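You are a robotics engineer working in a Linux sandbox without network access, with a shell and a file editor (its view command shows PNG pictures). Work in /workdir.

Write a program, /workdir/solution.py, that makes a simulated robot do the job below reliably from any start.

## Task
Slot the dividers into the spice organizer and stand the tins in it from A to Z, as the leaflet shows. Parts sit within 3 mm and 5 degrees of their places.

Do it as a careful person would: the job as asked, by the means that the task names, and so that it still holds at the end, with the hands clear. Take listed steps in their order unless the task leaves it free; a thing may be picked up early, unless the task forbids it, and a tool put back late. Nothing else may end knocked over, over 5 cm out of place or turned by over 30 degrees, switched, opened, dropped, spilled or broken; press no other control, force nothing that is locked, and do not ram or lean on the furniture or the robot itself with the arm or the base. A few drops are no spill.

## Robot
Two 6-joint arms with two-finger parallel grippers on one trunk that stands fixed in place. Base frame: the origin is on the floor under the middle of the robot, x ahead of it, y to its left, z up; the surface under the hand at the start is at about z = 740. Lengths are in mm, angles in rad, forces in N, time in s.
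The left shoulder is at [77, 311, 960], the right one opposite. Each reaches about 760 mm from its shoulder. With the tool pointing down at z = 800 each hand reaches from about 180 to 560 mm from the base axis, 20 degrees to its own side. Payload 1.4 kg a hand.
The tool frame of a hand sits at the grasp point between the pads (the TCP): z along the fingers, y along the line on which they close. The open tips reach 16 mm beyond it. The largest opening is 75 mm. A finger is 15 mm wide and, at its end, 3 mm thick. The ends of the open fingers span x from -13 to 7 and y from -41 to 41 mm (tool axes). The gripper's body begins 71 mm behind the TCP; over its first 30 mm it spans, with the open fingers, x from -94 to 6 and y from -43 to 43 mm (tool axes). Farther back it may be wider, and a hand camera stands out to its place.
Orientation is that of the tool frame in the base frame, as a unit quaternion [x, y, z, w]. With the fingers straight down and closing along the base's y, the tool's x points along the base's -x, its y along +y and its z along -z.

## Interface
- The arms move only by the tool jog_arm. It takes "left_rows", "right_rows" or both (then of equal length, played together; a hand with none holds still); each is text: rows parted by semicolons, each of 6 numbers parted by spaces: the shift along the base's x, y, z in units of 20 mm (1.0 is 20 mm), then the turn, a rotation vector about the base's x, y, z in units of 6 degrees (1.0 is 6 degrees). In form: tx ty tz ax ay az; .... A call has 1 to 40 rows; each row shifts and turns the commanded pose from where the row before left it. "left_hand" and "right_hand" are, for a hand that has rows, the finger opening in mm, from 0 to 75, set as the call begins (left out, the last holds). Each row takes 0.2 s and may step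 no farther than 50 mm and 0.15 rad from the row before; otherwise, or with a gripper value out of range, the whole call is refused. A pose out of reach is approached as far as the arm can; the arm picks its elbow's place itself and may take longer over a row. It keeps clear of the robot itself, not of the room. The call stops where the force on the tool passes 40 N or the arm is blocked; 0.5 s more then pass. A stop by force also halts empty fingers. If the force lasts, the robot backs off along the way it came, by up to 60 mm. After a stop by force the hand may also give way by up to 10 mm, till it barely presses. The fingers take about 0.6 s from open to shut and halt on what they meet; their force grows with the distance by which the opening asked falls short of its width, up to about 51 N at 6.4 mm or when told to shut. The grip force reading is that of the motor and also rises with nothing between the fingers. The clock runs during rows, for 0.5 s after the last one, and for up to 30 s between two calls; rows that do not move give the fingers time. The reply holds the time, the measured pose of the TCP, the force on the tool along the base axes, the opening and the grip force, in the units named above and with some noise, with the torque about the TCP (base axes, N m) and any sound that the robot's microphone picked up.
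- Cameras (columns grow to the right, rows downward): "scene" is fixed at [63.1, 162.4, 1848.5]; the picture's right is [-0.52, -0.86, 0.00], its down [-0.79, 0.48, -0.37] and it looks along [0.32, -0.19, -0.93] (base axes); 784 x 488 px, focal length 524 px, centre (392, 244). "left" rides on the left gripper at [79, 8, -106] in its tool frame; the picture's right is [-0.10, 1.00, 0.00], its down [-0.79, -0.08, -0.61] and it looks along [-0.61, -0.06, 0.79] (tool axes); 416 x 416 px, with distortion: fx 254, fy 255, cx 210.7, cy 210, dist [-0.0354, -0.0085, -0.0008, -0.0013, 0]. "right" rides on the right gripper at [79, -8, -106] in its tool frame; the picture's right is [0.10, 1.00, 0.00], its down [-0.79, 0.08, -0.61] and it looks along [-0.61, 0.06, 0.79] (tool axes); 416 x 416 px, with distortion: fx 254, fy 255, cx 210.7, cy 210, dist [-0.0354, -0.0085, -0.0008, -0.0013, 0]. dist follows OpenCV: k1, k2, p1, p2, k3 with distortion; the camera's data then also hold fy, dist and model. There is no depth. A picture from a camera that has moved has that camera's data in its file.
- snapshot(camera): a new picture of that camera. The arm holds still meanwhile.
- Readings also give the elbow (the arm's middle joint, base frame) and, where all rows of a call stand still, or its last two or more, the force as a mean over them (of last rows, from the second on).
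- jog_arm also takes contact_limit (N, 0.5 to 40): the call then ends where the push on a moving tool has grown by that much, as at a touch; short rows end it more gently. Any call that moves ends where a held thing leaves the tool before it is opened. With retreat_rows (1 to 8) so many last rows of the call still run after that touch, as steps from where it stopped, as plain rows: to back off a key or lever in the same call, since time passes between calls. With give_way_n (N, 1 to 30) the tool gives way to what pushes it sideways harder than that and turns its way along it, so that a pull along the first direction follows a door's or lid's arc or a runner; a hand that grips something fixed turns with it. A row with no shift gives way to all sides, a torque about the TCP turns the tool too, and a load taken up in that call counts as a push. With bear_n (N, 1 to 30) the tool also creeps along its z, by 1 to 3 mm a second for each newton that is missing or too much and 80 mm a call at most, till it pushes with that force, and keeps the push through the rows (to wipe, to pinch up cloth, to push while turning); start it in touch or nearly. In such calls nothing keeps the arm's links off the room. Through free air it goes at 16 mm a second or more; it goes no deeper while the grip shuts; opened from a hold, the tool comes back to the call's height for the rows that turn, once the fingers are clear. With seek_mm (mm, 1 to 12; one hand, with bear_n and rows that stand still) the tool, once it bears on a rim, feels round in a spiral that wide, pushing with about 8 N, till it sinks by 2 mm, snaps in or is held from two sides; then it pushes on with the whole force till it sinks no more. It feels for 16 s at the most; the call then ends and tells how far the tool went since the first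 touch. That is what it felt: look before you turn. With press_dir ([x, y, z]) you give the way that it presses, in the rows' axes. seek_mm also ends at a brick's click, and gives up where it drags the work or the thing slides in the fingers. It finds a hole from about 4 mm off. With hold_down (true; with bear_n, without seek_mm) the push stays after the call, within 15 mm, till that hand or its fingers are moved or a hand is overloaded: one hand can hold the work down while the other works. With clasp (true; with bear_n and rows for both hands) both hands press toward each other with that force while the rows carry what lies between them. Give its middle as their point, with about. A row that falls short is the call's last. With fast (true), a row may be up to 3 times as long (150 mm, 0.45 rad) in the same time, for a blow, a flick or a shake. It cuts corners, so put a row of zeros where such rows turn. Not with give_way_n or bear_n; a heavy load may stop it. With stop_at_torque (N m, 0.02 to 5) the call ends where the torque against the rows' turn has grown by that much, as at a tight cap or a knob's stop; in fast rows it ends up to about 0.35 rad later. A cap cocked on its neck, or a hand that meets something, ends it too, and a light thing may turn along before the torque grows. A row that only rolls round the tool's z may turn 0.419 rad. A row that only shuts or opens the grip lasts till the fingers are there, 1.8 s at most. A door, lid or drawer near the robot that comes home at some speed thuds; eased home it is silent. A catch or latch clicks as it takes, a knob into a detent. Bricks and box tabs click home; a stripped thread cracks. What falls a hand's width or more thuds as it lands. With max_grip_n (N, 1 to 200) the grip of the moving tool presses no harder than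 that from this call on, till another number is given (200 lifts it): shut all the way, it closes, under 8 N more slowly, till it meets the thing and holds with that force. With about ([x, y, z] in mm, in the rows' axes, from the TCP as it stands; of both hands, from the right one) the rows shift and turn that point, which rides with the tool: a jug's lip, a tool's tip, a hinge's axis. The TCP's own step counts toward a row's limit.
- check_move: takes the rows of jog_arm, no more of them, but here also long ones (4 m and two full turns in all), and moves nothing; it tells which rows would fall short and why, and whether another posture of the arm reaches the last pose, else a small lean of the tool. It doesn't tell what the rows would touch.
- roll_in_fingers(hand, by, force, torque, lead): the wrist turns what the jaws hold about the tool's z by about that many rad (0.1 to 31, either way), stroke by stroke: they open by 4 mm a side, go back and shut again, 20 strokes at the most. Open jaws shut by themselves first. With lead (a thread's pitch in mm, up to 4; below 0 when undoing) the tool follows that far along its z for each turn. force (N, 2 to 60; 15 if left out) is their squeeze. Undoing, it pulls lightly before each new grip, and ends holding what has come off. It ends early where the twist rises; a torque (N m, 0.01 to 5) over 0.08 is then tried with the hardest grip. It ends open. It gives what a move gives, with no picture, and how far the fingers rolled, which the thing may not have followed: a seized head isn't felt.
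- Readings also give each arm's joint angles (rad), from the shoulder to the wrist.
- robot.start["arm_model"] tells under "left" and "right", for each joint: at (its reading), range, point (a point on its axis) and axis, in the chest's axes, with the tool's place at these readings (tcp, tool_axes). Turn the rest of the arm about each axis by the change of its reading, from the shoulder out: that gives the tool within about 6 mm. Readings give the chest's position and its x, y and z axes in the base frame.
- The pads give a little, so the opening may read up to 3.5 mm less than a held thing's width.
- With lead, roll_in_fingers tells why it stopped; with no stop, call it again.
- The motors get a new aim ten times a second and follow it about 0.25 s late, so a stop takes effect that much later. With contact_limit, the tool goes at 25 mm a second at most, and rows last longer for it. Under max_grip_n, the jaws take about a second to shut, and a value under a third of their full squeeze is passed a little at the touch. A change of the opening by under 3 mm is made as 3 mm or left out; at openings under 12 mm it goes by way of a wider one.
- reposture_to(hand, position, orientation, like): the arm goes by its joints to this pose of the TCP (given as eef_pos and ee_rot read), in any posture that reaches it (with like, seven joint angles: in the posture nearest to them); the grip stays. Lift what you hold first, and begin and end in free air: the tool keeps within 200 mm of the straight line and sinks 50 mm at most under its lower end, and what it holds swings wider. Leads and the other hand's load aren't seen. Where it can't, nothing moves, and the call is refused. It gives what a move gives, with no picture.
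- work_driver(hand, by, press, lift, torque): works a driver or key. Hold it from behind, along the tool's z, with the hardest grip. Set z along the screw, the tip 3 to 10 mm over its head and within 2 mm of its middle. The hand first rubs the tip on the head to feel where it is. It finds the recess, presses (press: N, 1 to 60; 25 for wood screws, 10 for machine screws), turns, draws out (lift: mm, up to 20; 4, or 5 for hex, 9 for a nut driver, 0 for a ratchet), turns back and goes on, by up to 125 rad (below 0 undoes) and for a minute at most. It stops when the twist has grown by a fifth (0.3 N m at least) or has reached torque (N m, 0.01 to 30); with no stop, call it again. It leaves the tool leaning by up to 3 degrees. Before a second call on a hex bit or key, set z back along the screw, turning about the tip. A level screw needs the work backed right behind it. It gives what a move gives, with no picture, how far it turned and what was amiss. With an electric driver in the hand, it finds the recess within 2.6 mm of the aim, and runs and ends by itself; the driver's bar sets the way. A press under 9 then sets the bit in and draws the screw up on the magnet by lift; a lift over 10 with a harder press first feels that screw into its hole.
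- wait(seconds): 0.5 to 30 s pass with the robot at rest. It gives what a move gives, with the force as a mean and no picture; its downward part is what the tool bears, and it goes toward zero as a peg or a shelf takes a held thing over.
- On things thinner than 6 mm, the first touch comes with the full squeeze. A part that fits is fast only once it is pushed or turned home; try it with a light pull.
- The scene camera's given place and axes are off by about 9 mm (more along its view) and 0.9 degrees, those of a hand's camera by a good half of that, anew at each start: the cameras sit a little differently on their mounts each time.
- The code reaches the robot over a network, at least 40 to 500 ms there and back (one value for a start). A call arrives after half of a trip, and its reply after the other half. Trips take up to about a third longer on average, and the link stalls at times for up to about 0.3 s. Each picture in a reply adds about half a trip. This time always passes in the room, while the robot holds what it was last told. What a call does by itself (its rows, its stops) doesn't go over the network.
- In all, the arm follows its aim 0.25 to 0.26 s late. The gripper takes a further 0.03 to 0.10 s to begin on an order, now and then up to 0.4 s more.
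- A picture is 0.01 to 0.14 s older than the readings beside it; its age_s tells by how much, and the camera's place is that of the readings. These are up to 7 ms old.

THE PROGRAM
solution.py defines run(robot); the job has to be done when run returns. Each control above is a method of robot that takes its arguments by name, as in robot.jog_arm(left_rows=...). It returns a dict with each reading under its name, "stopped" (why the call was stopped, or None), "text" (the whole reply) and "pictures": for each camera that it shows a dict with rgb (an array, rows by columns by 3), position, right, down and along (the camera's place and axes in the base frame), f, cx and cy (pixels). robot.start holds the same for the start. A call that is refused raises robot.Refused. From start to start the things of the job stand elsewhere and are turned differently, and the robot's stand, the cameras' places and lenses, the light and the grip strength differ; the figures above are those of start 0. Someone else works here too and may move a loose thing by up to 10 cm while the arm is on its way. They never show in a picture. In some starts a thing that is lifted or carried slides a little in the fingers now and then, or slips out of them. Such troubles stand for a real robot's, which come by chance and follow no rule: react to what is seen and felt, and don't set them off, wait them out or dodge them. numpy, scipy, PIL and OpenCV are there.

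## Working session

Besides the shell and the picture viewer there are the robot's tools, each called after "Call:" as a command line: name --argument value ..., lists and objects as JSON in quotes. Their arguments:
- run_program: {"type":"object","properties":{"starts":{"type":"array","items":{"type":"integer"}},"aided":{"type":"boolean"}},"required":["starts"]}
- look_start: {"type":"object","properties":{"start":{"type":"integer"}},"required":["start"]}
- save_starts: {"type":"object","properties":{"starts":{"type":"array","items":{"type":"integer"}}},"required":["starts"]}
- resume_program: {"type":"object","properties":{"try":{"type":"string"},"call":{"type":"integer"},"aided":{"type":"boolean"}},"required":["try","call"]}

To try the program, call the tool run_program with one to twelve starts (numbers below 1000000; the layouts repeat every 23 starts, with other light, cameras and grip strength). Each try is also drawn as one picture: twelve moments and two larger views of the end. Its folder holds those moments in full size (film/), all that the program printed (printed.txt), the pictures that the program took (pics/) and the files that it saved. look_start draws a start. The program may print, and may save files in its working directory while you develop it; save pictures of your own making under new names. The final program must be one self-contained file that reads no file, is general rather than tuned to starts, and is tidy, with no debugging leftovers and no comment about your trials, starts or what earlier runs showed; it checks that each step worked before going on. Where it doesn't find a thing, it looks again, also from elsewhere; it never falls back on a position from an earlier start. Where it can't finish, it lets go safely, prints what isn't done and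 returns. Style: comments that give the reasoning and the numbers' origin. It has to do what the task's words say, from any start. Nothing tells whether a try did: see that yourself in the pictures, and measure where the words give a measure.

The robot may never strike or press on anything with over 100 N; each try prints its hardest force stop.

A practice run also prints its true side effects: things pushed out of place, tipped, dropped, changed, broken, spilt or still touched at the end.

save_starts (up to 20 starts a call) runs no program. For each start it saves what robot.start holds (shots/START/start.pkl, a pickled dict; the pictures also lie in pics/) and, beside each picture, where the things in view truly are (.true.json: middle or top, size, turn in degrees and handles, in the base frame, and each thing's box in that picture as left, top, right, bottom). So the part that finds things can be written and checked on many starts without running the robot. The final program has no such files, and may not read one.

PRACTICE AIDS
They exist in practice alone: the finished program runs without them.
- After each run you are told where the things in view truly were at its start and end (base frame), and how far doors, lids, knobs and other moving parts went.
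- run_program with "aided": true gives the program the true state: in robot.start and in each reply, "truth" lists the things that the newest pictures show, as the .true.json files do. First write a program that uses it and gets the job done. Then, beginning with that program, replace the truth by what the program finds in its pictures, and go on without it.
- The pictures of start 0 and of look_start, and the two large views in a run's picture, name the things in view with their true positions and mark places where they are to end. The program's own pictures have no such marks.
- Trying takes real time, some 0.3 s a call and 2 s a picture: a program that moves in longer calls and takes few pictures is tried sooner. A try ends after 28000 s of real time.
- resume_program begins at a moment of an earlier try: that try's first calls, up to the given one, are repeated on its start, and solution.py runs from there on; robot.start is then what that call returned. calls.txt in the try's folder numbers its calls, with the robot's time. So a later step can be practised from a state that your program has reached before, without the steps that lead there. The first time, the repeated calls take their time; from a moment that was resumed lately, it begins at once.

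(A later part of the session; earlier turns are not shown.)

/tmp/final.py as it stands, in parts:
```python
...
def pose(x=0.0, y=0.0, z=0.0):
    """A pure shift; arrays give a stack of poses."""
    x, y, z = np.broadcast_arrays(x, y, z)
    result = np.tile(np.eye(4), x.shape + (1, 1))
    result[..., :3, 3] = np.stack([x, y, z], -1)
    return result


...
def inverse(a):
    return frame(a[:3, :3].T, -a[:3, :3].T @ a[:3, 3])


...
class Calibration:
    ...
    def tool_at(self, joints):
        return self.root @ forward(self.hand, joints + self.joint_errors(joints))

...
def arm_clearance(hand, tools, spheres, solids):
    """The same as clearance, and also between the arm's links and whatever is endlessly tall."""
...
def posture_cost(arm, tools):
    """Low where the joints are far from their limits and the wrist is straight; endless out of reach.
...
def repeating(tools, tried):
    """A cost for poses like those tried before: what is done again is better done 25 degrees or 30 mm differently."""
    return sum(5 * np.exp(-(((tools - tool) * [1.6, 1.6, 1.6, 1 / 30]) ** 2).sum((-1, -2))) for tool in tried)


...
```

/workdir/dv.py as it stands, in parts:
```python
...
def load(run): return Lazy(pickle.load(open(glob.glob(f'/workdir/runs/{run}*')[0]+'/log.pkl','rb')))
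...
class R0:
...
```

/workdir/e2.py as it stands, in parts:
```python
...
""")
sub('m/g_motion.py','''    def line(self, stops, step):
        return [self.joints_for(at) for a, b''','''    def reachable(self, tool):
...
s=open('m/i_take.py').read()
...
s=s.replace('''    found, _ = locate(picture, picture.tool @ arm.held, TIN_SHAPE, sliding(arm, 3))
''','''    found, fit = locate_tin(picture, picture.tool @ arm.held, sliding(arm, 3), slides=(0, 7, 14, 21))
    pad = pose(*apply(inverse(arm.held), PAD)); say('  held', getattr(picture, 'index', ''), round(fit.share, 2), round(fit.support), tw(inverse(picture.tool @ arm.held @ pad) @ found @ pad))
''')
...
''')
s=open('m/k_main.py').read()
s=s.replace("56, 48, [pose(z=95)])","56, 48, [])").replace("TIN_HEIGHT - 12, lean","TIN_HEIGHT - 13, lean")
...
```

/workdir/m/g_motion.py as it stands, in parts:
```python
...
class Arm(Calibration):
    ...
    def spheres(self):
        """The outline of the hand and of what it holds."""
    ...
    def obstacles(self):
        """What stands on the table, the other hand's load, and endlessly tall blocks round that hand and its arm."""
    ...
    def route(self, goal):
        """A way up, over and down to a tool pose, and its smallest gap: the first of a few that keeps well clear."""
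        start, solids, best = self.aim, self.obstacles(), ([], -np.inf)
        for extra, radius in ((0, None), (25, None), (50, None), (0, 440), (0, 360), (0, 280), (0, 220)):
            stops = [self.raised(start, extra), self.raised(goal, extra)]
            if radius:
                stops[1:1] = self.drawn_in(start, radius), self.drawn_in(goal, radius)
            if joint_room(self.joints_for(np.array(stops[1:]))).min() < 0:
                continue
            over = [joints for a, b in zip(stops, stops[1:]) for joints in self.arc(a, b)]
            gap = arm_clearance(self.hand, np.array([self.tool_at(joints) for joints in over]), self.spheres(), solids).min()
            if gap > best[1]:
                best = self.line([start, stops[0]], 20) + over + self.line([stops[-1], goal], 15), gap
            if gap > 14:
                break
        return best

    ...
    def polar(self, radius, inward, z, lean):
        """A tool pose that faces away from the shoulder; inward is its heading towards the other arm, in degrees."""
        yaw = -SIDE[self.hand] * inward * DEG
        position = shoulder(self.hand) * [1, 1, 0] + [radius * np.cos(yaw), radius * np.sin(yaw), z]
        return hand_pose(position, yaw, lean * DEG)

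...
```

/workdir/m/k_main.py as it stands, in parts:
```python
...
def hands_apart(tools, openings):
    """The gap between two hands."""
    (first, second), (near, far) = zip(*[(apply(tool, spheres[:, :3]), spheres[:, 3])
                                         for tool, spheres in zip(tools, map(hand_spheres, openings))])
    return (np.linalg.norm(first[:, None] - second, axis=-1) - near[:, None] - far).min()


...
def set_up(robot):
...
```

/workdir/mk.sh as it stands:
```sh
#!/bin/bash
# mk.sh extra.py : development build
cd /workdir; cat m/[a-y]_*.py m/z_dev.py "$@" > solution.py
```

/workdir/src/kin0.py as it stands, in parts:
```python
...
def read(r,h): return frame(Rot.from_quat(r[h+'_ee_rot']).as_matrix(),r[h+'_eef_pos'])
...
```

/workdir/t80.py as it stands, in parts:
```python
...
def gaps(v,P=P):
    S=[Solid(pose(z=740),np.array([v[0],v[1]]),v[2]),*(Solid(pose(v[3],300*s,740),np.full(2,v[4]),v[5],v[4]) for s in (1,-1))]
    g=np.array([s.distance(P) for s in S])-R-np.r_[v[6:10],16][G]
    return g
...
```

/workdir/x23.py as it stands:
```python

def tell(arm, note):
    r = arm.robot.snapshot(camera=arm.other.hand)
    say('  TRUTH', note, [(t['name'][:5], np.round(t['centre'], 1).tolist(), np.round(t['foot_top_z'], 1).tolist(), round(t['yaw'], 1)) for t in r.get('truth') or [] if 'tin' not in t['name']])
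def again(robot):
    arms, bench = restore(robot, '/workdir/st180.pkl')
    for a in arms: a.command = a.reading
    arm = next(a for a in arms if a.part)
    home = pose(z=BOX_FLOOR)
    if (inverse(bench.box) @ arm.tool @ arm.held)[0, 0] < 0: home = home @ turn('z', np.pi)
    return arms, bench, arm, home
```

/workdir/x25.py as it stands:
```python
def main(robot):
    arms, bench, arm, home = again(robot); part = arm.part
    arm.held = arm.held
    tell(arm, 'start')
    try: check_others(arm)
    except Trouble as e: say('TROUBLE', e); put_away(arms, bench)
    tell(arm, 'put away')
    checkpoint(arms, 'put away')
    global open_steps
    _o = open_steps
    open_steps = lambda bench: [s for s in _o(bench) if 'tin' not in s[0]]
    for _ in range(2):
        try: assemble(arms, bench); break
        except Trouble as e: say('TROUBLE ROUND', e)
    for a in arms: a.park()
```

Call:
resume_program --try "057_start180" --call 240 --aided true

```text
start 180: the program ran to its end; ended at 839 s after 105 calls; force stops 0; side effects: spices short4 is still touched; picture: runs/062_start180/film.png
truly, at the start (base frame, mm): spice organizer middle [489.0, -52.0, 764.0], turned 88.0 degrees; short divider middle [370.0, -340.0, 764.0], turned -90.0 degrees; short divider middle [406.0, -340.0, 764.0], turned -90.0 degrees; short divider middle [442.0, -340.0, 764.0], turned -90.0 degrees; short divider middle [478.0, -340.0, 764.0], turned -90.0 degrees; short divider middle [514.0, -340.0, 764.0], turned -90.0 degrees; long divider middle [512.0, -448.0, 764.0], turned 0.0 degrees; anise tin middle [509.0, 225.0, 779.0], turned -151.0 degrees; basil tin middle [347.0, 35.0, 775.0], turned 135.0 degrees; chili tin middle [638.0, -163.0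, 775.0], turned 54.0 degrees; dill tin middle [558.0, 331.0, 779.0], turned -94.0 degrees; fennel tin middle [610.0, -391.0, 779.0], turned 61.0 degrees; ginger tin middle [391.0, 328.0, 779.0], turned -50.0 degrees; mace tin middle [650.0, 107.0, 775.0], turned -1.0 degrees; nutmeg tin middle [686.0, -562.0, 775.0], turned -141.0 degrees; oregano tin middle [619.0, 225.0, 779.0], turned -134.0 degrees
truly, at the end (base frame, mm): spice organizer middle [489.0, -54.0, 764.0], turned 88.0 degrees; short divider middle [492.0, 56.0, 769.0], turned -2.0 degrees; short divider middle [490.0, 1.0, 769.0], turned -2.0 degrees; short divider middle [488.0, -54.0, 769.0], turned -2.0 degrees; short divider middle [487.0, -108.0, 769.0], turned -2.0 degrees; short divider middle [303.0, -78.0, 898.0], turned 60.0 degrees; long divider middle [394.0, -12.0, 760.0], turned 91.0 degrees; anise tin middle [509.0, 225.0, 779.0], turned -151.0 degrees; basil tin middle [347.0, 35.0, 775.0], turned 135.0 degrees; chili tin middle [638.0, -163.0, 775.0], turned 54.0 degrees; dill tin middle [558.0, 331.0, 779.0], turned -94.0 degrees; fennel tin middle [610.0, -391.0, 779.0], turned 62.0 degrees; ginger tin middle [391.0, 328.0, 779.0], turned -50.0 degrees; mace tin middle [650.0, 107.0, 775.0], turned -1.0 degrees; nutmeg tin middle [686.0, -562.0, 775.0], turned -141.0 degrees; oregano tin middle [619.0, 225.0, 779.0], turned -134.0 degrees
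there is no free way for the right arm
there is no free way for the right arm
```

```bash
cd /workdir; cp final_v2.py solution.py; grep -vE "fit |filled|ends|bar |gauge|depth|lags|hover" runs/062_start180/log.txt | cut -c1-420 | head -120; cat runs/062_start180/printed.txt
```

```text
  TRUTH start [('spice', [489.0, -54.0, 764.0], [740.0, 789.0], 88.0), ('short', [492.0, 56.0, 769.0], [749.0, 789.0], -2.0), ('short', [490.0, 1.0, 769.0], [749.0, 789.0], -2.0), ('short', [488.0, -54.0, 769.0], [749.0, 789.0], -2.0), ('short', [487.0, -108.0, 769.0], [749.0, 789.0], -2.0), ('short', [501.0, -153.0, 775.0], [749.0, 802.0], -9.0), ('long ', [491.0, -50.0, 837.0], [816.0, 858.0], 88.0)]
  in grooves short divider 0 0.7 -0.5 81
  in grooves short divider 0 0.78 -0.5 70
  in grooves short divider 0 0.59 0.0 67
  in grooves short divider 0 0.67 -0.5 76
  in grooves short divider 0 0.17 -0.2 19
TROUBLE a short divider has come out of its grooves
  down 9 [ 0.33 -0.62  3.24] [ 0.69  0.21 -5.84 -0.03 -0.13  0.17]
  TRUTH put away [('spice', [489.0, -54.0, 764.0], [740.0, 789.0], 88.0), ('short', [492.0, 56.0, 769.0], [749.0, 789.0], -2.0), ('short', [490.0, 1.0, 769.0], [749.0, 789.0], -2.0), ('short', [488.0, -54.0, 769.0], [749.0, 789.0], -2.0), ('short', [487.0, -108.0, 769.0], [749.0, 789.0], -2.0), ('short', [501.0, -154.0, 775.0], [749.0, 801.0], -9.0), ('long ', [394.0, -12.0, 760.0], [740.0, 780.0], 91.0)]
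CHECKPOINT 16 put away pic 2 t 562
CHECKPOINT 16 short divider pic 2 t 562
  FALLEN [ 496.55 -156.24  776.3 ] 0.36 [ 496.32 -156.62  774.06] 0.4 tilt 87 5
  signs [1.45 0.04]
CROSSWISE right (40, -15, -90) 1.6 [ 493.82 -176.43  772.87]
  at grasp [ 2.23 -1.02  1.67 -0.19  0.22 -0.35]
  down 5 [-1.22 -0.82  4.38] [ 1.24 -0.94 -0.69 -0.24  0.11  0.31]
CROSSWISE right (40, 0, -90) 0.6 [ 373.41 -556.18  748.26]
  at grasp [-0.02 -0.72 -3.84 -0.58  0.7  -0.14]
MEET 310 -90 240 60 [-28.   0.  25.] 45 cost 6.0
  at grasp [-0.47 -0.09  2.04  0.11  0.46  0.45]
!! stop 67 out of reach
TROUBLE there is no free way for the right arm
PLAN short divider left lean 45 x 28.0 roll 0 cost 14.6 (array([ 360., -190.]), np.False_) [ 372.49 -556.67]
TROUBLE there is no free way for the right arm
PLAN short divider left lean 45 x 28.0 roll 0 cost 15.0 (array([345., -70.]), np.False_) [ 372.49 -556.67]
TROUBLE there is no free way for the right arm
PLAN short divider left lean 45 x 28.0 roll 0 cost 15.8 (array([405., 230.]), np.False_) [ 372.49 -556.67]
TROUBLE there is no free way for the right arm
PLAN short divider left lean 45 x 28.0 roll 0 cost 16.3 (array([ 360., -190.]), np.False_) [ 372.49 -556.67]
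TROUBLE there is no free way for the right arm
PLAN short divider left lean 45 x 28.0 roll 0 cost 20.0 (array([345., -70.]), np.False_) [ 372.49 -556.67]
TROUBLE there is no free way for the right arm
PLAN short divider left lean 45 x 28.0 roll 0 cost 20.7 (array([ 360., -190.]), np.False_) [ 372.49 -556.67]
TROUBLE there is no free way for the right arm
PLAN short divider left lean 45 x 28.0 roll 0 cost 21.9 (array([450., 440.]), np.False_) [ 372.49 -556.67]
TROUBLE there is no free way for the right arm
PLAN short divider left lean 45 x 28.0 roll 0 cost 22.0 (array([375., 485.]), np.False_) [ 372.49 -556.67]
TROUBLE there is no free way for the right arm
TROUBLE GIVEN UP short divider
TROUBLE ROUND the short divider is not in
CHECKPOINT 83 short divider pic 15 t 740
PLAN short divider left lean 45 x 28.0 roll 0 cost 22.2 (array([ 360., -190.]), np.False_) [ 372.49 -556.67]
TROUBLE there is no free way for the right arm
PLAN short divider left lean 45 x 28.0 roll 0 cost 22.4 (array([450., 260.]), np.False_) [ 372.49 -556.67]
TROUBLE there is no free way for the right arm
PLAN short divider left lean 45 x 28.0 roll 0 cost 22.5 (array([375., 485.]), np.False_) [ 372.49 -556.67]
TROUBLE there is no free way for the right arm
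PLAN short divider left lean 45 x 28.0 roll 0 cost 22.6 (array([330., 470.]), np.False_) [ 372.49 -556.67]
TROUBLE there is no free way for the right arm
PLAN short divider left lean 45 x 28.0 roll 0 cost 23.2 (array([360., 440.]), np.False_) [ 372.49 -556.67]
TROUBLE there is no free way for the right arm
PLAN short divider left lean 45 x 28.0 roll 0 cost 23.7 (array([375., 485.]), np.False_) [ 372.49 -556.67]
TROUBLE there is no free way for the right arm
PLAN short divider left lean 45 x 28.0 roll 0 cost 23.7 (array([405., 275.]), np.False_) [ 372.49 -556.67]
TROUBLE there is no free way for the right arm
PLAN short divider left lean 45 x 28.0 roll 0 cost 23.7 (array([405., 440.]), np.False_) [ 372.49 -556.67]
TROUBLE there is no free way for the right arm
PLAN short divider left lean 45 x 28.0 roll 0 cost 24.5 (array([375., 485.]), np.False_) [ 372.49 -556.67]
TROUBLE there is no free way for the right arm
PLAN short divider left lean 45 x 28.0 roll 0 cost 25.0 (array([345., -70.]), np.False_) [ 372.49 -556.67]
TROUBLE there is no free way for the right arm
PLAN short divider left lean 45 x 28.0 roll 0 cost 25.7 (array([525., 275.]), np.False_) [ 372.49 -556.67]
TROUBLE there is no free way for the right arm
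PLAN short divider left lean 45 x 28.0 roll 0 cost 25.8 (array([375., 485.]), np.False_) [ 372.49 -556.67]
TROUBLE there is no free way for the right arm
TROUBLE GIVEN UP short divider
TROUBLE ROUND the short divider is not in
TROUBLE FINAL there is no free way for the left arm
there is no free way for the right arm
there is no free way for the right arm
```

```bash
cd /workdir && sed -n '/#5[5-9] /,$p' runs/062_start180/moves.txt | cut -c1-330 | head -24; sed -n 76,175p m/f_plan.py; ls runs/062_start180/*.pkl
```

```text
#55 659 r rise 8  lag [-1.4 -0.5 -3.8] 0.4 F [-0.5  0.1 -1.4] w 38.9  
#57 673 r travel 51  lag [1.7 0.8 0.4] 0.1 F [ 1.5 -0.5 -0.1] w 38.9  
#59 684 l travel 43  lag [ 0.1  0.9 -1.3] 0.6 F [0.7 0.9 1.1] w 25.9  
#60 686 l pass_on 3  lag [-0.6  2.1  0.2] 0.6 F [-1.   1.1  0.9] w 25.9  
#62 687 l approach 3  lag [ 1.1 -1.7  0.7] 0.4 F [-1.5  1.6  1.4] w 25.9  
#63 689 l approach 5  lag [ 0.3 -0.6  1. ] 0.4 F [-1.7  1.5  1.4] w 25.9  
#65 692 l grasp 0  lag [-0.1  0.  -0.1] 0.2 F [-0.3  0.6  0.7] w 4.2  
#66 693 r pass_on 0  lag [-0.5  0.   0. ] 0.4 F [ 1.6  0.8 -0.5] w 59.8  
#67 695 r pass_on 8  lag [-39.5   5.9 -51.9] 0.4 F [-2.6  0.2 -1.8] w 59.8 out of reach right hand out of reach, approached as far as the arm can: row 5 (row 5: joint 4 at its end (1 is at the shoulder); short by 27.0 mm and 0.0 rad)
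#68 697 l rise 1  lag [-0.2 -0.  -0.3] 0.0 F [-0.8 -0.4  1. ] w 4.0  
#69 698 r rise 1  lag [-0.1  0.4  0.6] 0.2 F [2.5 1.9 0.8] w 59.8  
#70 702 l rise 1  lag [ 0.   0.1 -0.1] 0.1 F [-0.5  0.7  0.3] w 4.0  
#71 704 r rise 1  lag [ 0.3  1.  -0.4] 0.2 F [1.1 1.4 0.7] w 59.8  
#72 708 l rise 1  lag [-0.1 -0.  -0.2] 0.0 F [-0.3 -0.7  0.4] w 4.0  
#73 709 r rise 1  lag [-0.1  0.  -0. ] 0.0 F [1.8 0.3 0.9] w 59.8  
#74 715 l rise 1  lag [ 0.  -0.  -0.1] 0.0 F [-0.1  0.3  0.6] w 4.0  
#75 716 r rise 1  lag [ 0.  0. -0.] 0.0 F [1.1 0.1 0. ] w 59.8  
#76 720 l rise 1  lag [ 0. -0.  0.] 0.0 F [0.5 0.5 0.3] w 4.0  
#77 722 r rise 1  lag [-0.1  0.   0.1] 0.0 F [ 1.6  0.7 -0.3] w 59.8  
#78 726 l rise 1  lag [ 0.  -0.  -0.1] 0.0 F [-0.3  0.2  0. ] w 4.0  
#79 727 r rise 1  lag [ 0.  -0.1 -0. ] 0.1 F [-0.4  0.6  0.6] w 59.8  
#80 732 l rise 1  lag [0.  0.1 0. ] 0.1 F [ 0.3  0.1 -0.2] w 4.0  
#81 733 r rise 1  lag [ 0.  0. -0.] 0.0 F [ 0.5  0.  -0.5] w 59.8  
#82 738 l rise 1  lag [ 0. -0.  0.] 0.0 F [-0.8  0.7 -0.7] w 4.0  
    for z in np.arange(16, -57, -6):
        front = np.interp(-z, -FINGER_INNER[:, 2], FINGER_INNER[:, 0]) - max(0, -40 - z)
        thickness = np.interp(-z, -FINGER_OUTER[:3, 2], FINGER_OUTER[:3, 1])
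        spheres += [(x, side * (opening / 2 + out), z, 0)
                    for x in np.linspace(front, 5.5, 4) for out in (0, thickness) for side in (1, -1)]
    return np.array(spheres, float)


def clearance(tools, spheres, solids, foot=np.inf):
    """For each pose of a stack, the smallest gap between the spheres and the solids or a tray's rim.

    Far out the table may appear lower than it is; the foot of a thing that stands there tells by how much.
    """
    centres = apply(tools, spheres[:, :3])
    gaps = centres[..., 2] - min(TABLE_Z + TRAY_FLOOR, foot + 2)
    low, high = centres.reshape(-1, 3).min(0) - 80, centres.reshape(-1, 3).max(0) + 80
    for solid in solids:
        if np.linalg.norm(solid.pose[:2, 3] - np.clip(solid.pose[:3, 3], low, high)[:2]) < np.linalg.norm(solid.half):
            gaps = np.minimum(gaps, solid.distance(centres))
    return (gaps - spheres[:, 3]).min(-1)


LINK_RADIUS = 50.0
WRIST_MOTOR = 45.0               # the links go on by this much beyond the wrist
ARM_MARGIN = 15.0                # the robot keeps its arms apart by their readings, which are some way off


def links_of(hand, tool):
    """An endlessly tall block round the arm's links: they lie in the upright plane through shoulder and wrist."""
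    span = (tool @ inverse(WRIST_TO_TOOL))[:2, 3] - shoulder(hand)[:2]
    length, radius = np.linalg.norm(span) + WRIST_MOTOR, LINK_RADIUS + ARM_MARGIN
    middle = pose(*shoulder(hand)[:2], TABLE_Z) @ turn("z", np.arctan2(span[1], span[0])) @ pose(length / 2)
    return Solid(middle, np.array([length / 2 + radius, radius]), np.inf, radius)


def arm_clearance(hand, tools, spheres, solids):
    """The same as clearance, and also between the arm's links and whatever is endlessly tall."""
    wrists = (tools @ inverse(WRIST_TO_TOOL))[..., None, :3, 3]
    inward = (shoulder(hand) - wrists) / np.linalg.norm(shoulder(hand) - wrists, axis=-1, keepdims=True)
    links = wrists + np.arange(-WRIST_MOTOR, 250, 40)[:, None] * inward
    gaps = [solid.distance(links).min(-1) - LINK_RADIUS for solid in solids if solid.height == np.inf]
    return np.min([clearance(tools, spheres, solids), *gaps], 0)


def posture_cost(arm, tools):
    """Low where the joints are far from their limits and the wrist is straight; endless out of reach.

    Near full stretch a little friction in the elbow reads as a great force, which stops the arm.
    """
    joints = arm.joints_for(tools)
    room, bend = joint_room(joints), joints[..., 2] - STRAIGHT_ELBOW
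    cost = (3 * np.exp(-np.maximum(room, 0) / 0.12) + 6 * np.exp(-(bend / 0.4) ** 2)
            + 0.3 * joints[..., 4] ** 2 + 0.15 * joints[..., 5] ** 2)
    return np.where(room > 0.04, cost, np.inf)


def repeating(tools, tried):
    """A cost for poses like those tried before: what is done again is better done 25 degrees or 30 mm differently."""
    return sum(5 * np.exp(-(((tools - tool) * [1.6, 1.6, 1.6, 1 / 30]) ** 2).sum((-1, -2))) for tool in tried)


def grip_costs(arm, part, place, grips, opening, moves=()):
    """For each grip on a part at this place, the cost at its best turn, and the place so turned.

    The arm has to reach the part there, at cruising height, and after each of the moves in the part's frame.
    All things stand on the table and the hand comes from above, so its lowest pose is the tightest.
    """
    places = place @ turn("z", HANDLING[part.shape].yaws)
    tools = places[:, None] @ grips
    stops = [tools, pose(z=CRUISE_Z - TABLE_Z) @ tools] + [places[:, None] @ move @ grips for move in moves]
    costs = np.max([posture_cost(arm, stop) for stop in stops], 0)
    costs += repeating(tools, part.tried)
    fine = np.isfinite(costs)
    if fine.any():
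        # The robot keeps the hand off itself by the readings, which put it somewhere else.
        spheres, read = hand_spheres(opening), forward(arm.hand, arm.joints_for(tools[fine]))
        foot = place[2, 3] - part.shape.half[1] * np.hypot(*place[2, :2])
        gaps = np.minimum(clearance(tools[fine], spheres, arm.bench.solids(but=[part]), foot),
                          clearance(read, spheres, ROBOT, -np.inf) + 2)
        costs[fine] += np.where(gaps > 1, 5 * np.exp(-np.maximum(gaps, 0) / 5), np.inf)
    return costs.min(0), places[costs.argmin(0)]


SIGHT = np.array([-np.sin(20 * DEG), 0, np.cos(20 * DEG)])      # the middle of the view that the gripper leaves free


def viewpoint(arm, point, distance, yaw, lean, solids, margin=20):
    """The free tool pose nearest to the one that shows the point from this distance, yaw and lean."""
    further, turned, leans = np.meshgrid(np.arange(0, 161, 20), np.arange(-90, 91, 10) * DEG, np.arange(0, 61, 7.5) * DEG)
    hands = hand_pose(np.zeros(3), yaw + turned, leans)
    aimed = arm.mount[:3, 3] + (distance + further)[..., None] * SIGHT
    tools = pose(*np.moveaxis(point - (hands[..., :3, :3] @ aimed[..., None])[..., 0], -1, 0)) @ hands
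    costs = posture_cost(arm, tools) + (further / 50) ** 2 + (turned / (20 * DEG)) ** 2 + ((leans - lean) / (20 * DEG)) ** 2
    for best in np.argsort(costs, axis=None)[:np.isfinite(costs).sum()]:
        tool = tools.reshape(-1, 4, 4)[best]
        spheres = hand_spheres(75)
        lowest = (apply(tool, spheres[:, :3])[:, 2] - spheres[:, 3]).min()
        if lowest > CRUISE_Z and arm_clearance(arm.hand, tool, spheres, solids) > margin:
            return tool
    return None
runs/062_start180/calls.pkl
runs/062_start180/cp16.pkl
runs/062_start180/cp83.pkl
runs/062_start180/log.pkl
```

View /workdir/runs/062_start180/film.png

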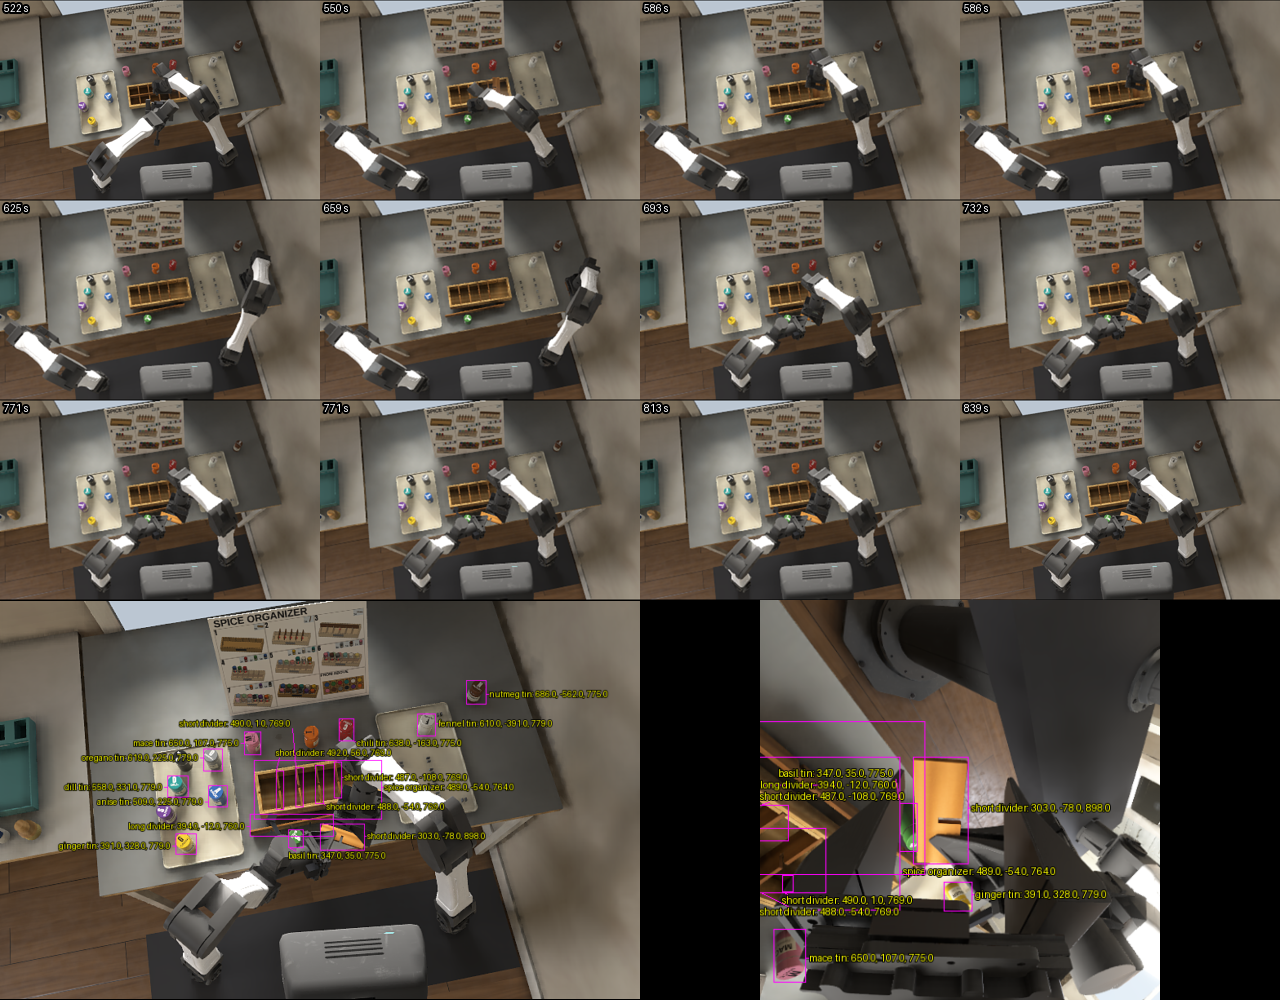

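```bash
cd /workdir && python3 - <<'E'
p='m/k_main.py';s=open(p).read()
old='''    tools = places[:, None] @ grips
    costs = np.maximum(posture_cost(taker, tools), posture_cost(taker, tools @ pose(z=-110))) + repeating(tools, part.tried)
    costs += posture_cost(giver, places @ inverse(giver.held))[:, None] + np.tile(how.costs, len(how.yaws)) / 3
'''
new='''    tools = places[:, None] @ grips
    # Each hand has to reach its pose, and also the one behind it from which it comes or to which it leaves.
    costs = sum(np.maximum(posture_cost(arm, at), posture_cost(arm, at @ pose(z=-110)))
                for arm, at in ((taker, tools), (giver, places[:, None] @ inverse(giver.held))))
    costs += repeating(tools, part.tried) + np.tile(how.costs, len(how.yaws)) / 3
'''
assert old in s;open(p,'w').write(s.replace(old,new))
p='m/g_motion.py';s=open(p).read()
old='''            gap = arm_clearance(self.hand, np.array([self.tool_at(joints) for joints in over]), self.spheres(), solids).min()
'''
new='''            gaps = arm_clearance(self.hand, np.array([self.tool_at(joints) for joints in over]), self.spheres(), solids)
            # An arm that starts too near to something may leave, so long as it comes no nearer.
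            leaving = gaps > np.maximum.accumulate(gaps) - 1
            gap = min(np.where(leaving, np.maximum(gaps, 3), gaps).min(), gaps[-1])
'''
assert old in s;open(p,'w').write(s.replace(old,new))
E
cat > t101.py <<'E'
from dv import *
st=pickle.load(open('runs/062_start180/cp83.pkl','rb'))
arms,bench=set_up(R0);bench.box,bench.leaflet,bench.bare=st['box'],st['leaflet'],st['bare']
for p,v in zip(bench.parts,st['parts']): p.pose,p.lost,p.home=v
for x,d,o in zip(arms,st['arms'],(4.0,60.0)):
    d=dict(d);k=d.pop('part');x.__dict__.update(d);x.part=None if k is None else bench.parts[k]
    x.reply={x.hand+'_ee_rot':Rotation.from_matrix(x.command[:3,:3]).as_quat(),x.hand+'_eef_pos':x.command[:3,3],x.hand+'_gripper_width':o}
for x in arms:
    path,gap=x.route(x.polar(250,-45,970,0));T=np.array([x.tool_at(j) for j in path])
    print(x.hand,gap,arm_clearance(x.hand,T,x.spheres(),x.obstacles()).round()[:16])
    print('  true gaps',np.round([hands_apart((t,x.other.tool),(x.opening,x.other.opening)) for t in T[:12]]))
E
python3 t101.py; head -3 runs/062_start180/calls.txt; ./mk.sh x23.py x25.py
```

```text
left 3.0 [-53. -53. -53. -52. -52. -51. -50. -49. -47. -44. -41. -38. -33. -28. -21. -14.]
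  true gaps [69. 69. 68. 68. 68. 67. 67. 67. 67. 67. 67. 68.]
right 3.0 [-18. -11.  -3.   6.  17.  31.  44.  53.  66.  83. 104. 109. 105. 101.  98.  95.]
  true gaps [ 69.  75.  81.  86.  93. 102. 112. 125. 141. 161. 184. 208.]
1 4.9 s jog_arm
2 9.1 s jog_arm
3 9.3 s snapshot
```

Call:
resume_program --try "057_start180" --call 240 --aided true

```text
start 180: the program ran to its end; ended at 995 s after 198 calls; force stops 2, the hardest at 55 N; side effects: none; picture: runs/063_start180/film.png
truly, at the start (base frame, mm): spice organizer middle [489.0, -52.0, 764.0], turned 88.0 degrees; short divider middle [370.0, -340.0, 764.0], turned -90.0 degrees; short divider middle [406.0, -340.0, 764.0], turned -90.0 degrees; short divider middle [442.0, -340.0, 764.0], turned -90.0 degrees; short divider middle [478.0, -340.0, 764.0], turned -90.0 degrees; short divider middle [514.0, -340.0, 764.0], turned -90.0 degrees; long divider middle [512.0, -448.0, 764.0], turned 0.0 degrees; anise tin middle [509.0, 225.0, 779.0], turned -151.0 degrees; basil tin middle [347.0, 35.0, 775.0], turned 135.0 degrees; chili tin middle [638.0, -163.0, 775.0], turned 54.0 degrees; dill tin middle [558.0, 331.0, 779.0], turned -94.0 degrees; fennel tin middle [610.0, -391.0, 779.0], turned 61.0 degrees; ginger tin middle [391.0, 328.0, 779.0], turned -50.0 degrees; mace tin middle [650.0, 107.0, 775.0], turned -1.0 degrees; nutmeg tin middle [686.0, -562.0, 775.0], turned -141.0 degrees; oregano tin middle [619.0, 225.0, 779.0], turned -134.0 degrees
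truly, at the end (base frame, mm): spice organizer middle [488.0, -54.0, 764.0], turned 88.0 degrees; short divider middle [492.0, 56.0, 769.0], turned -2.0 degrees; short divider middle [490.0, 1.0, 769.0], turned -2.0 degrees; short divider middle [488.0, -54.0, 769.0], turned -2.0 degrees; short divider middle [487.0, -109.0, 769.0], turned -2.0 degrees; short divider middle [486.0, -164.0, 769.0], turned 178.0 degrees; long divider middle [489.0, -54.0, 769.0], turned 88.0 degrees; anise tin middle [509.0, 225.0, 779.0], turned -151.0 degrees; basil tin middle [347.0, 35.0, 775.0], turned 135.0 degrees; chili tin middle [638.0, -163.0, 775.0], turned 54.0 degrees; dill tin middle [558.0, 331.0, 779.0], turned -94.0 degrees; fennel tin middle [610.0, -391.0, 779.0], turned 62.0 degrees; ginger tin middle [391.0, 328.0, 779.0], turned -50.0 degrees; mace tin middle [650.0, 107.0, 775.0], turned -1.0 degrees; nutmeg tin middle [686.0, -562.0, 775.0], turned -141.0 degrees; oregano tin middle [619.0, 225.0, 779.0], turned -134.0 degrees
the fingers do not get round the short divider
```

```bash
cd /workdir; cp final_v2.py solution.py; grep -vE "fit |filled|ends|bar |gauge|depth|lags|hover" runs/063_start180/log.txt | cut -c1-220 | head -60; cat runs/063_start180/printed.txt
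```

```text
  TRUTH start [('spice', [489.0, -54.0, 764.0], [740.0, 789.0], 88.0), ('short', [492.0, 56.0, 769.0], [749.0, 789.0], -2.0), ('short', [490.0, 1.0, 769.0], [749.0, 789.0], -2.0), ('short', [488.0, -54.0, 769.0], [749.0,
  in grooves short divider 0 0.7 -0.6 81
  in grooves short divider 0 0.78 -0.5 70
  in grooves short divider 0 0.59 0.0 67
  in grooves short divider 0 0.67 -0.5 76
  in grooves short divider 0 0.17 -0.2 19
TROUBLE a short divider has come out of its grooves
  down 9 [ 0.83 -0.03  3.12] [ 0.09  0.57 -5.96 -0.57 -0.13 -0.07]
  TRUTH put away [('spice', [489.0, -54.0, 764.0], [740.0, 789.0], 88.0), ('short', [492.0, 56.0, 769.0], [749.0, 789.0], -2.0), ('short', [490.0, 1.0, 769.0], [749.0, 789.0], -2.0), ('short', [488.0, -54.0, 769.0], [749
CHECKPOINT 16 put away pic 2 t 562
CHECKPOINT 16 short divider pic 2 t 562
  FALLEN [ 495.67 -156.91  775.72] 0.36 [ 496.22 -155.94  774.39] 0.34 tilt 88 5
  signs [1.11 0.02]
CROSSWISE right (40, -15, -90) 1.9 [ 493.64 -175.77  773.81]
  at grasp [ 0.98 -0.43  0.77  0.03  0.21 -0.13]
  down 5 [-0.59 -0.53  3.72] [ 0.56 -1.11 -0.55  0.47  0.09 -0.01]
CROSSWISE right (40, 0, -90) 0.7 [ 374.35 -555.57  748.17]
  at grasp [ 0.38 -1.59 -2.9  -0.09  0.39  0.13]
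  down 9 [-0.46  0.44  3.44] [ 0.59 -5.89  0.4   0.05 -0.05  0.46]
CROSSWISE right (0, 0, -90) 4.4 [ 374.15 -554.32  743.32]
  at grasp [-0.7  -1.14 -4.04  0.27  0.52 -0.33]
  down 11 [ 0.95 -1.11  3.87] [-0.97 -7.03 -1.19  0.27 -0.05 -0.14]
CROSSWISE right (40, 30, -90) 6.0 [ 376.33 -556.88  742.55]
  at grasp [ 0.73 -1.47 -9.89  0.27  1.1   1.46]
!! stop 94 stopped in row 3 (right hand): the force on the tool passed its limit at 55 N (the readings are from after the stop); the commanded pose is now the me
  at grasp [ 0.98 -1.21 -9.81  0.36  1.54  1.68]
!! stop 96 stopped in row 4 (right hand): the force on the tool passed its limit at 46 N (the readings are from after the stop); the commanded pose is now the me
  at grasp [  0.92  -0.89 -10.27   0.74   1.53   1.86]
TROUBLE the fingers do not get round the short divider
CROSSWISE right (-40, 0, -90) 7.6 [ 379.14 -556.68  740.53]
  at grasp [-1.4  -0.72 -3.59  0.06  0.17  0.07]
MEET 380 -90 165 45 [28.  0. 25.] 35 cost 2.0
  at grasp [-0.72 -0.41 -0.52 -0.61 -0.09  0.09]
PLAN short divider left lean 35 x 28.0 roll 0 cost 13.5 (array([345., -70.]), np.False_) [ 376.64 -557.15]
  down 9 [ 0.33 -0.4   3.49] [-0.44 -0.19 -5.46  0.44  0.09  0.15]
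PLAN short divider right lean 30 x 0.0 roll 0 cost 2.9 True [346.15 -70.64]
  at grasp [ 0.6  -1.53 -0.77 -0.07  0.01 -0.27]
watch -82 -92 38 307
RESULT short divider 0 True
CHECKPOINT 164 long divider pic 38 t 903
PLAN long divider right lean 20 x 28.0 roll 0 cost 5.1 True [391.04 -10.79]
  at grasp [ 0.22  0.97  0.09 -0.14  0.01 -0.49]
watch -12 -2 38 360
RESULT long divider 0 True
the fingers do not get round the short divider
```

```bash
cd /workdir && ls && ls m && wc -l m/*.py && python3 mkfinal.py && wc -l solution.py
```

```text
boxes.py
cal.pkl
cands.pkl
dv.py
e1.py
e2.py
e3.py
e4.py
ed.py
ev.py
final_v2.py
fits.pkl
fits2.pkl
hd.py
lay.py
layouts.pkl
lg.sh
m
m_old1
m_old2
m_old3
m_old4
m_old5
m_old6
mk.sh
mkfinal.py
pics
pv.py
runs
shots
solution.py
src
st.sh
st139.pkl
st180.pkl
start0
sv.py
t1.py
t10.py
t100.py
t101.py
t11.py
t12.py
t13.py
t14.py
t15.py
t16.py
t17.py
t18.py
t19.py
t2.py
t20.py
t21.py
t22.py
t23.py
t24.py
t25.py
t26.py
t27.py
t28.py
t29.py
t3.py
t30.py
t31.py
t32.py
t33.py
t34.py
t35.py
t36.py
t37.py
t38.py
t4.py
t40.py
t41.py
t42.py
t43.py
t44.py
t45.py
t46.py
t47.py
t48.py
t49.py
t5.py
t50.py
t51.py
t52.py
t53.py
t54.py
t55.py
t56.py
t57.py
t58.py
t59.py
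t6.py
t60.py
t61.py
t62.py
t63.py
t64.py
t65.py
t66.py
t67.py
t68.py
t69.py
t7.py
t70.py
t71.py
t72.py
t73.py
t74.py
t75.py
t76.py
t77.py
t78.py
t79.py
t8.py
t80.py
t81.py
t82.py
t83.py
t84.py
t85.py
t86.py
t87.py
t88.py
t89.py
t9.py
t90.py
t91.py
t92.py
t93.py
t94.py
t95.py
t96.py
t97.py
t98.py
t99.py
th.sh
tr.py
tru.py
tru2.py
v
x1.py
x10.py
x11.py
x12.py
x13.py
x14.py
x15.py
x16.py
x17.py
x18.py
x19.py
x2.py
x20.py
x21.py
x22.py
x23.py
x24.py
x25.py
x3.py
x4.py
x5.py
x6.py
x7.py
x8.py
x9.py
z.py
a_head.py
b_geom.py
c_vision.py
d_calib.py
e_find.py
e_misc.py
e_tins.py
e_toppled.py
f_plan.py
g_motion.py
h_survey.py
i_take.py
j_divider.py
k_main.py
z_dev.py
    40 m/a_head.py
   153 m/b_geom.py
   402 m/c_vision.py
   140 m/d_calib.py
   151 m/e_find.py
    61 m/e_misc.py
   156 m/e_tins.py
   180 m/e_toppled.py
   175 m/f_plan.py
   217 m/g_motion.py
   190 m/h_survey.py
   264 m/i_take.py
   290 m/j_divider.py
   356 m/k_main.py
    63 m/z_dev.py
  2838 total
unused top []
unused in edges {'eye'}
unused in edges {'eye'}
long [] lines 2732
2732 solution.py
```

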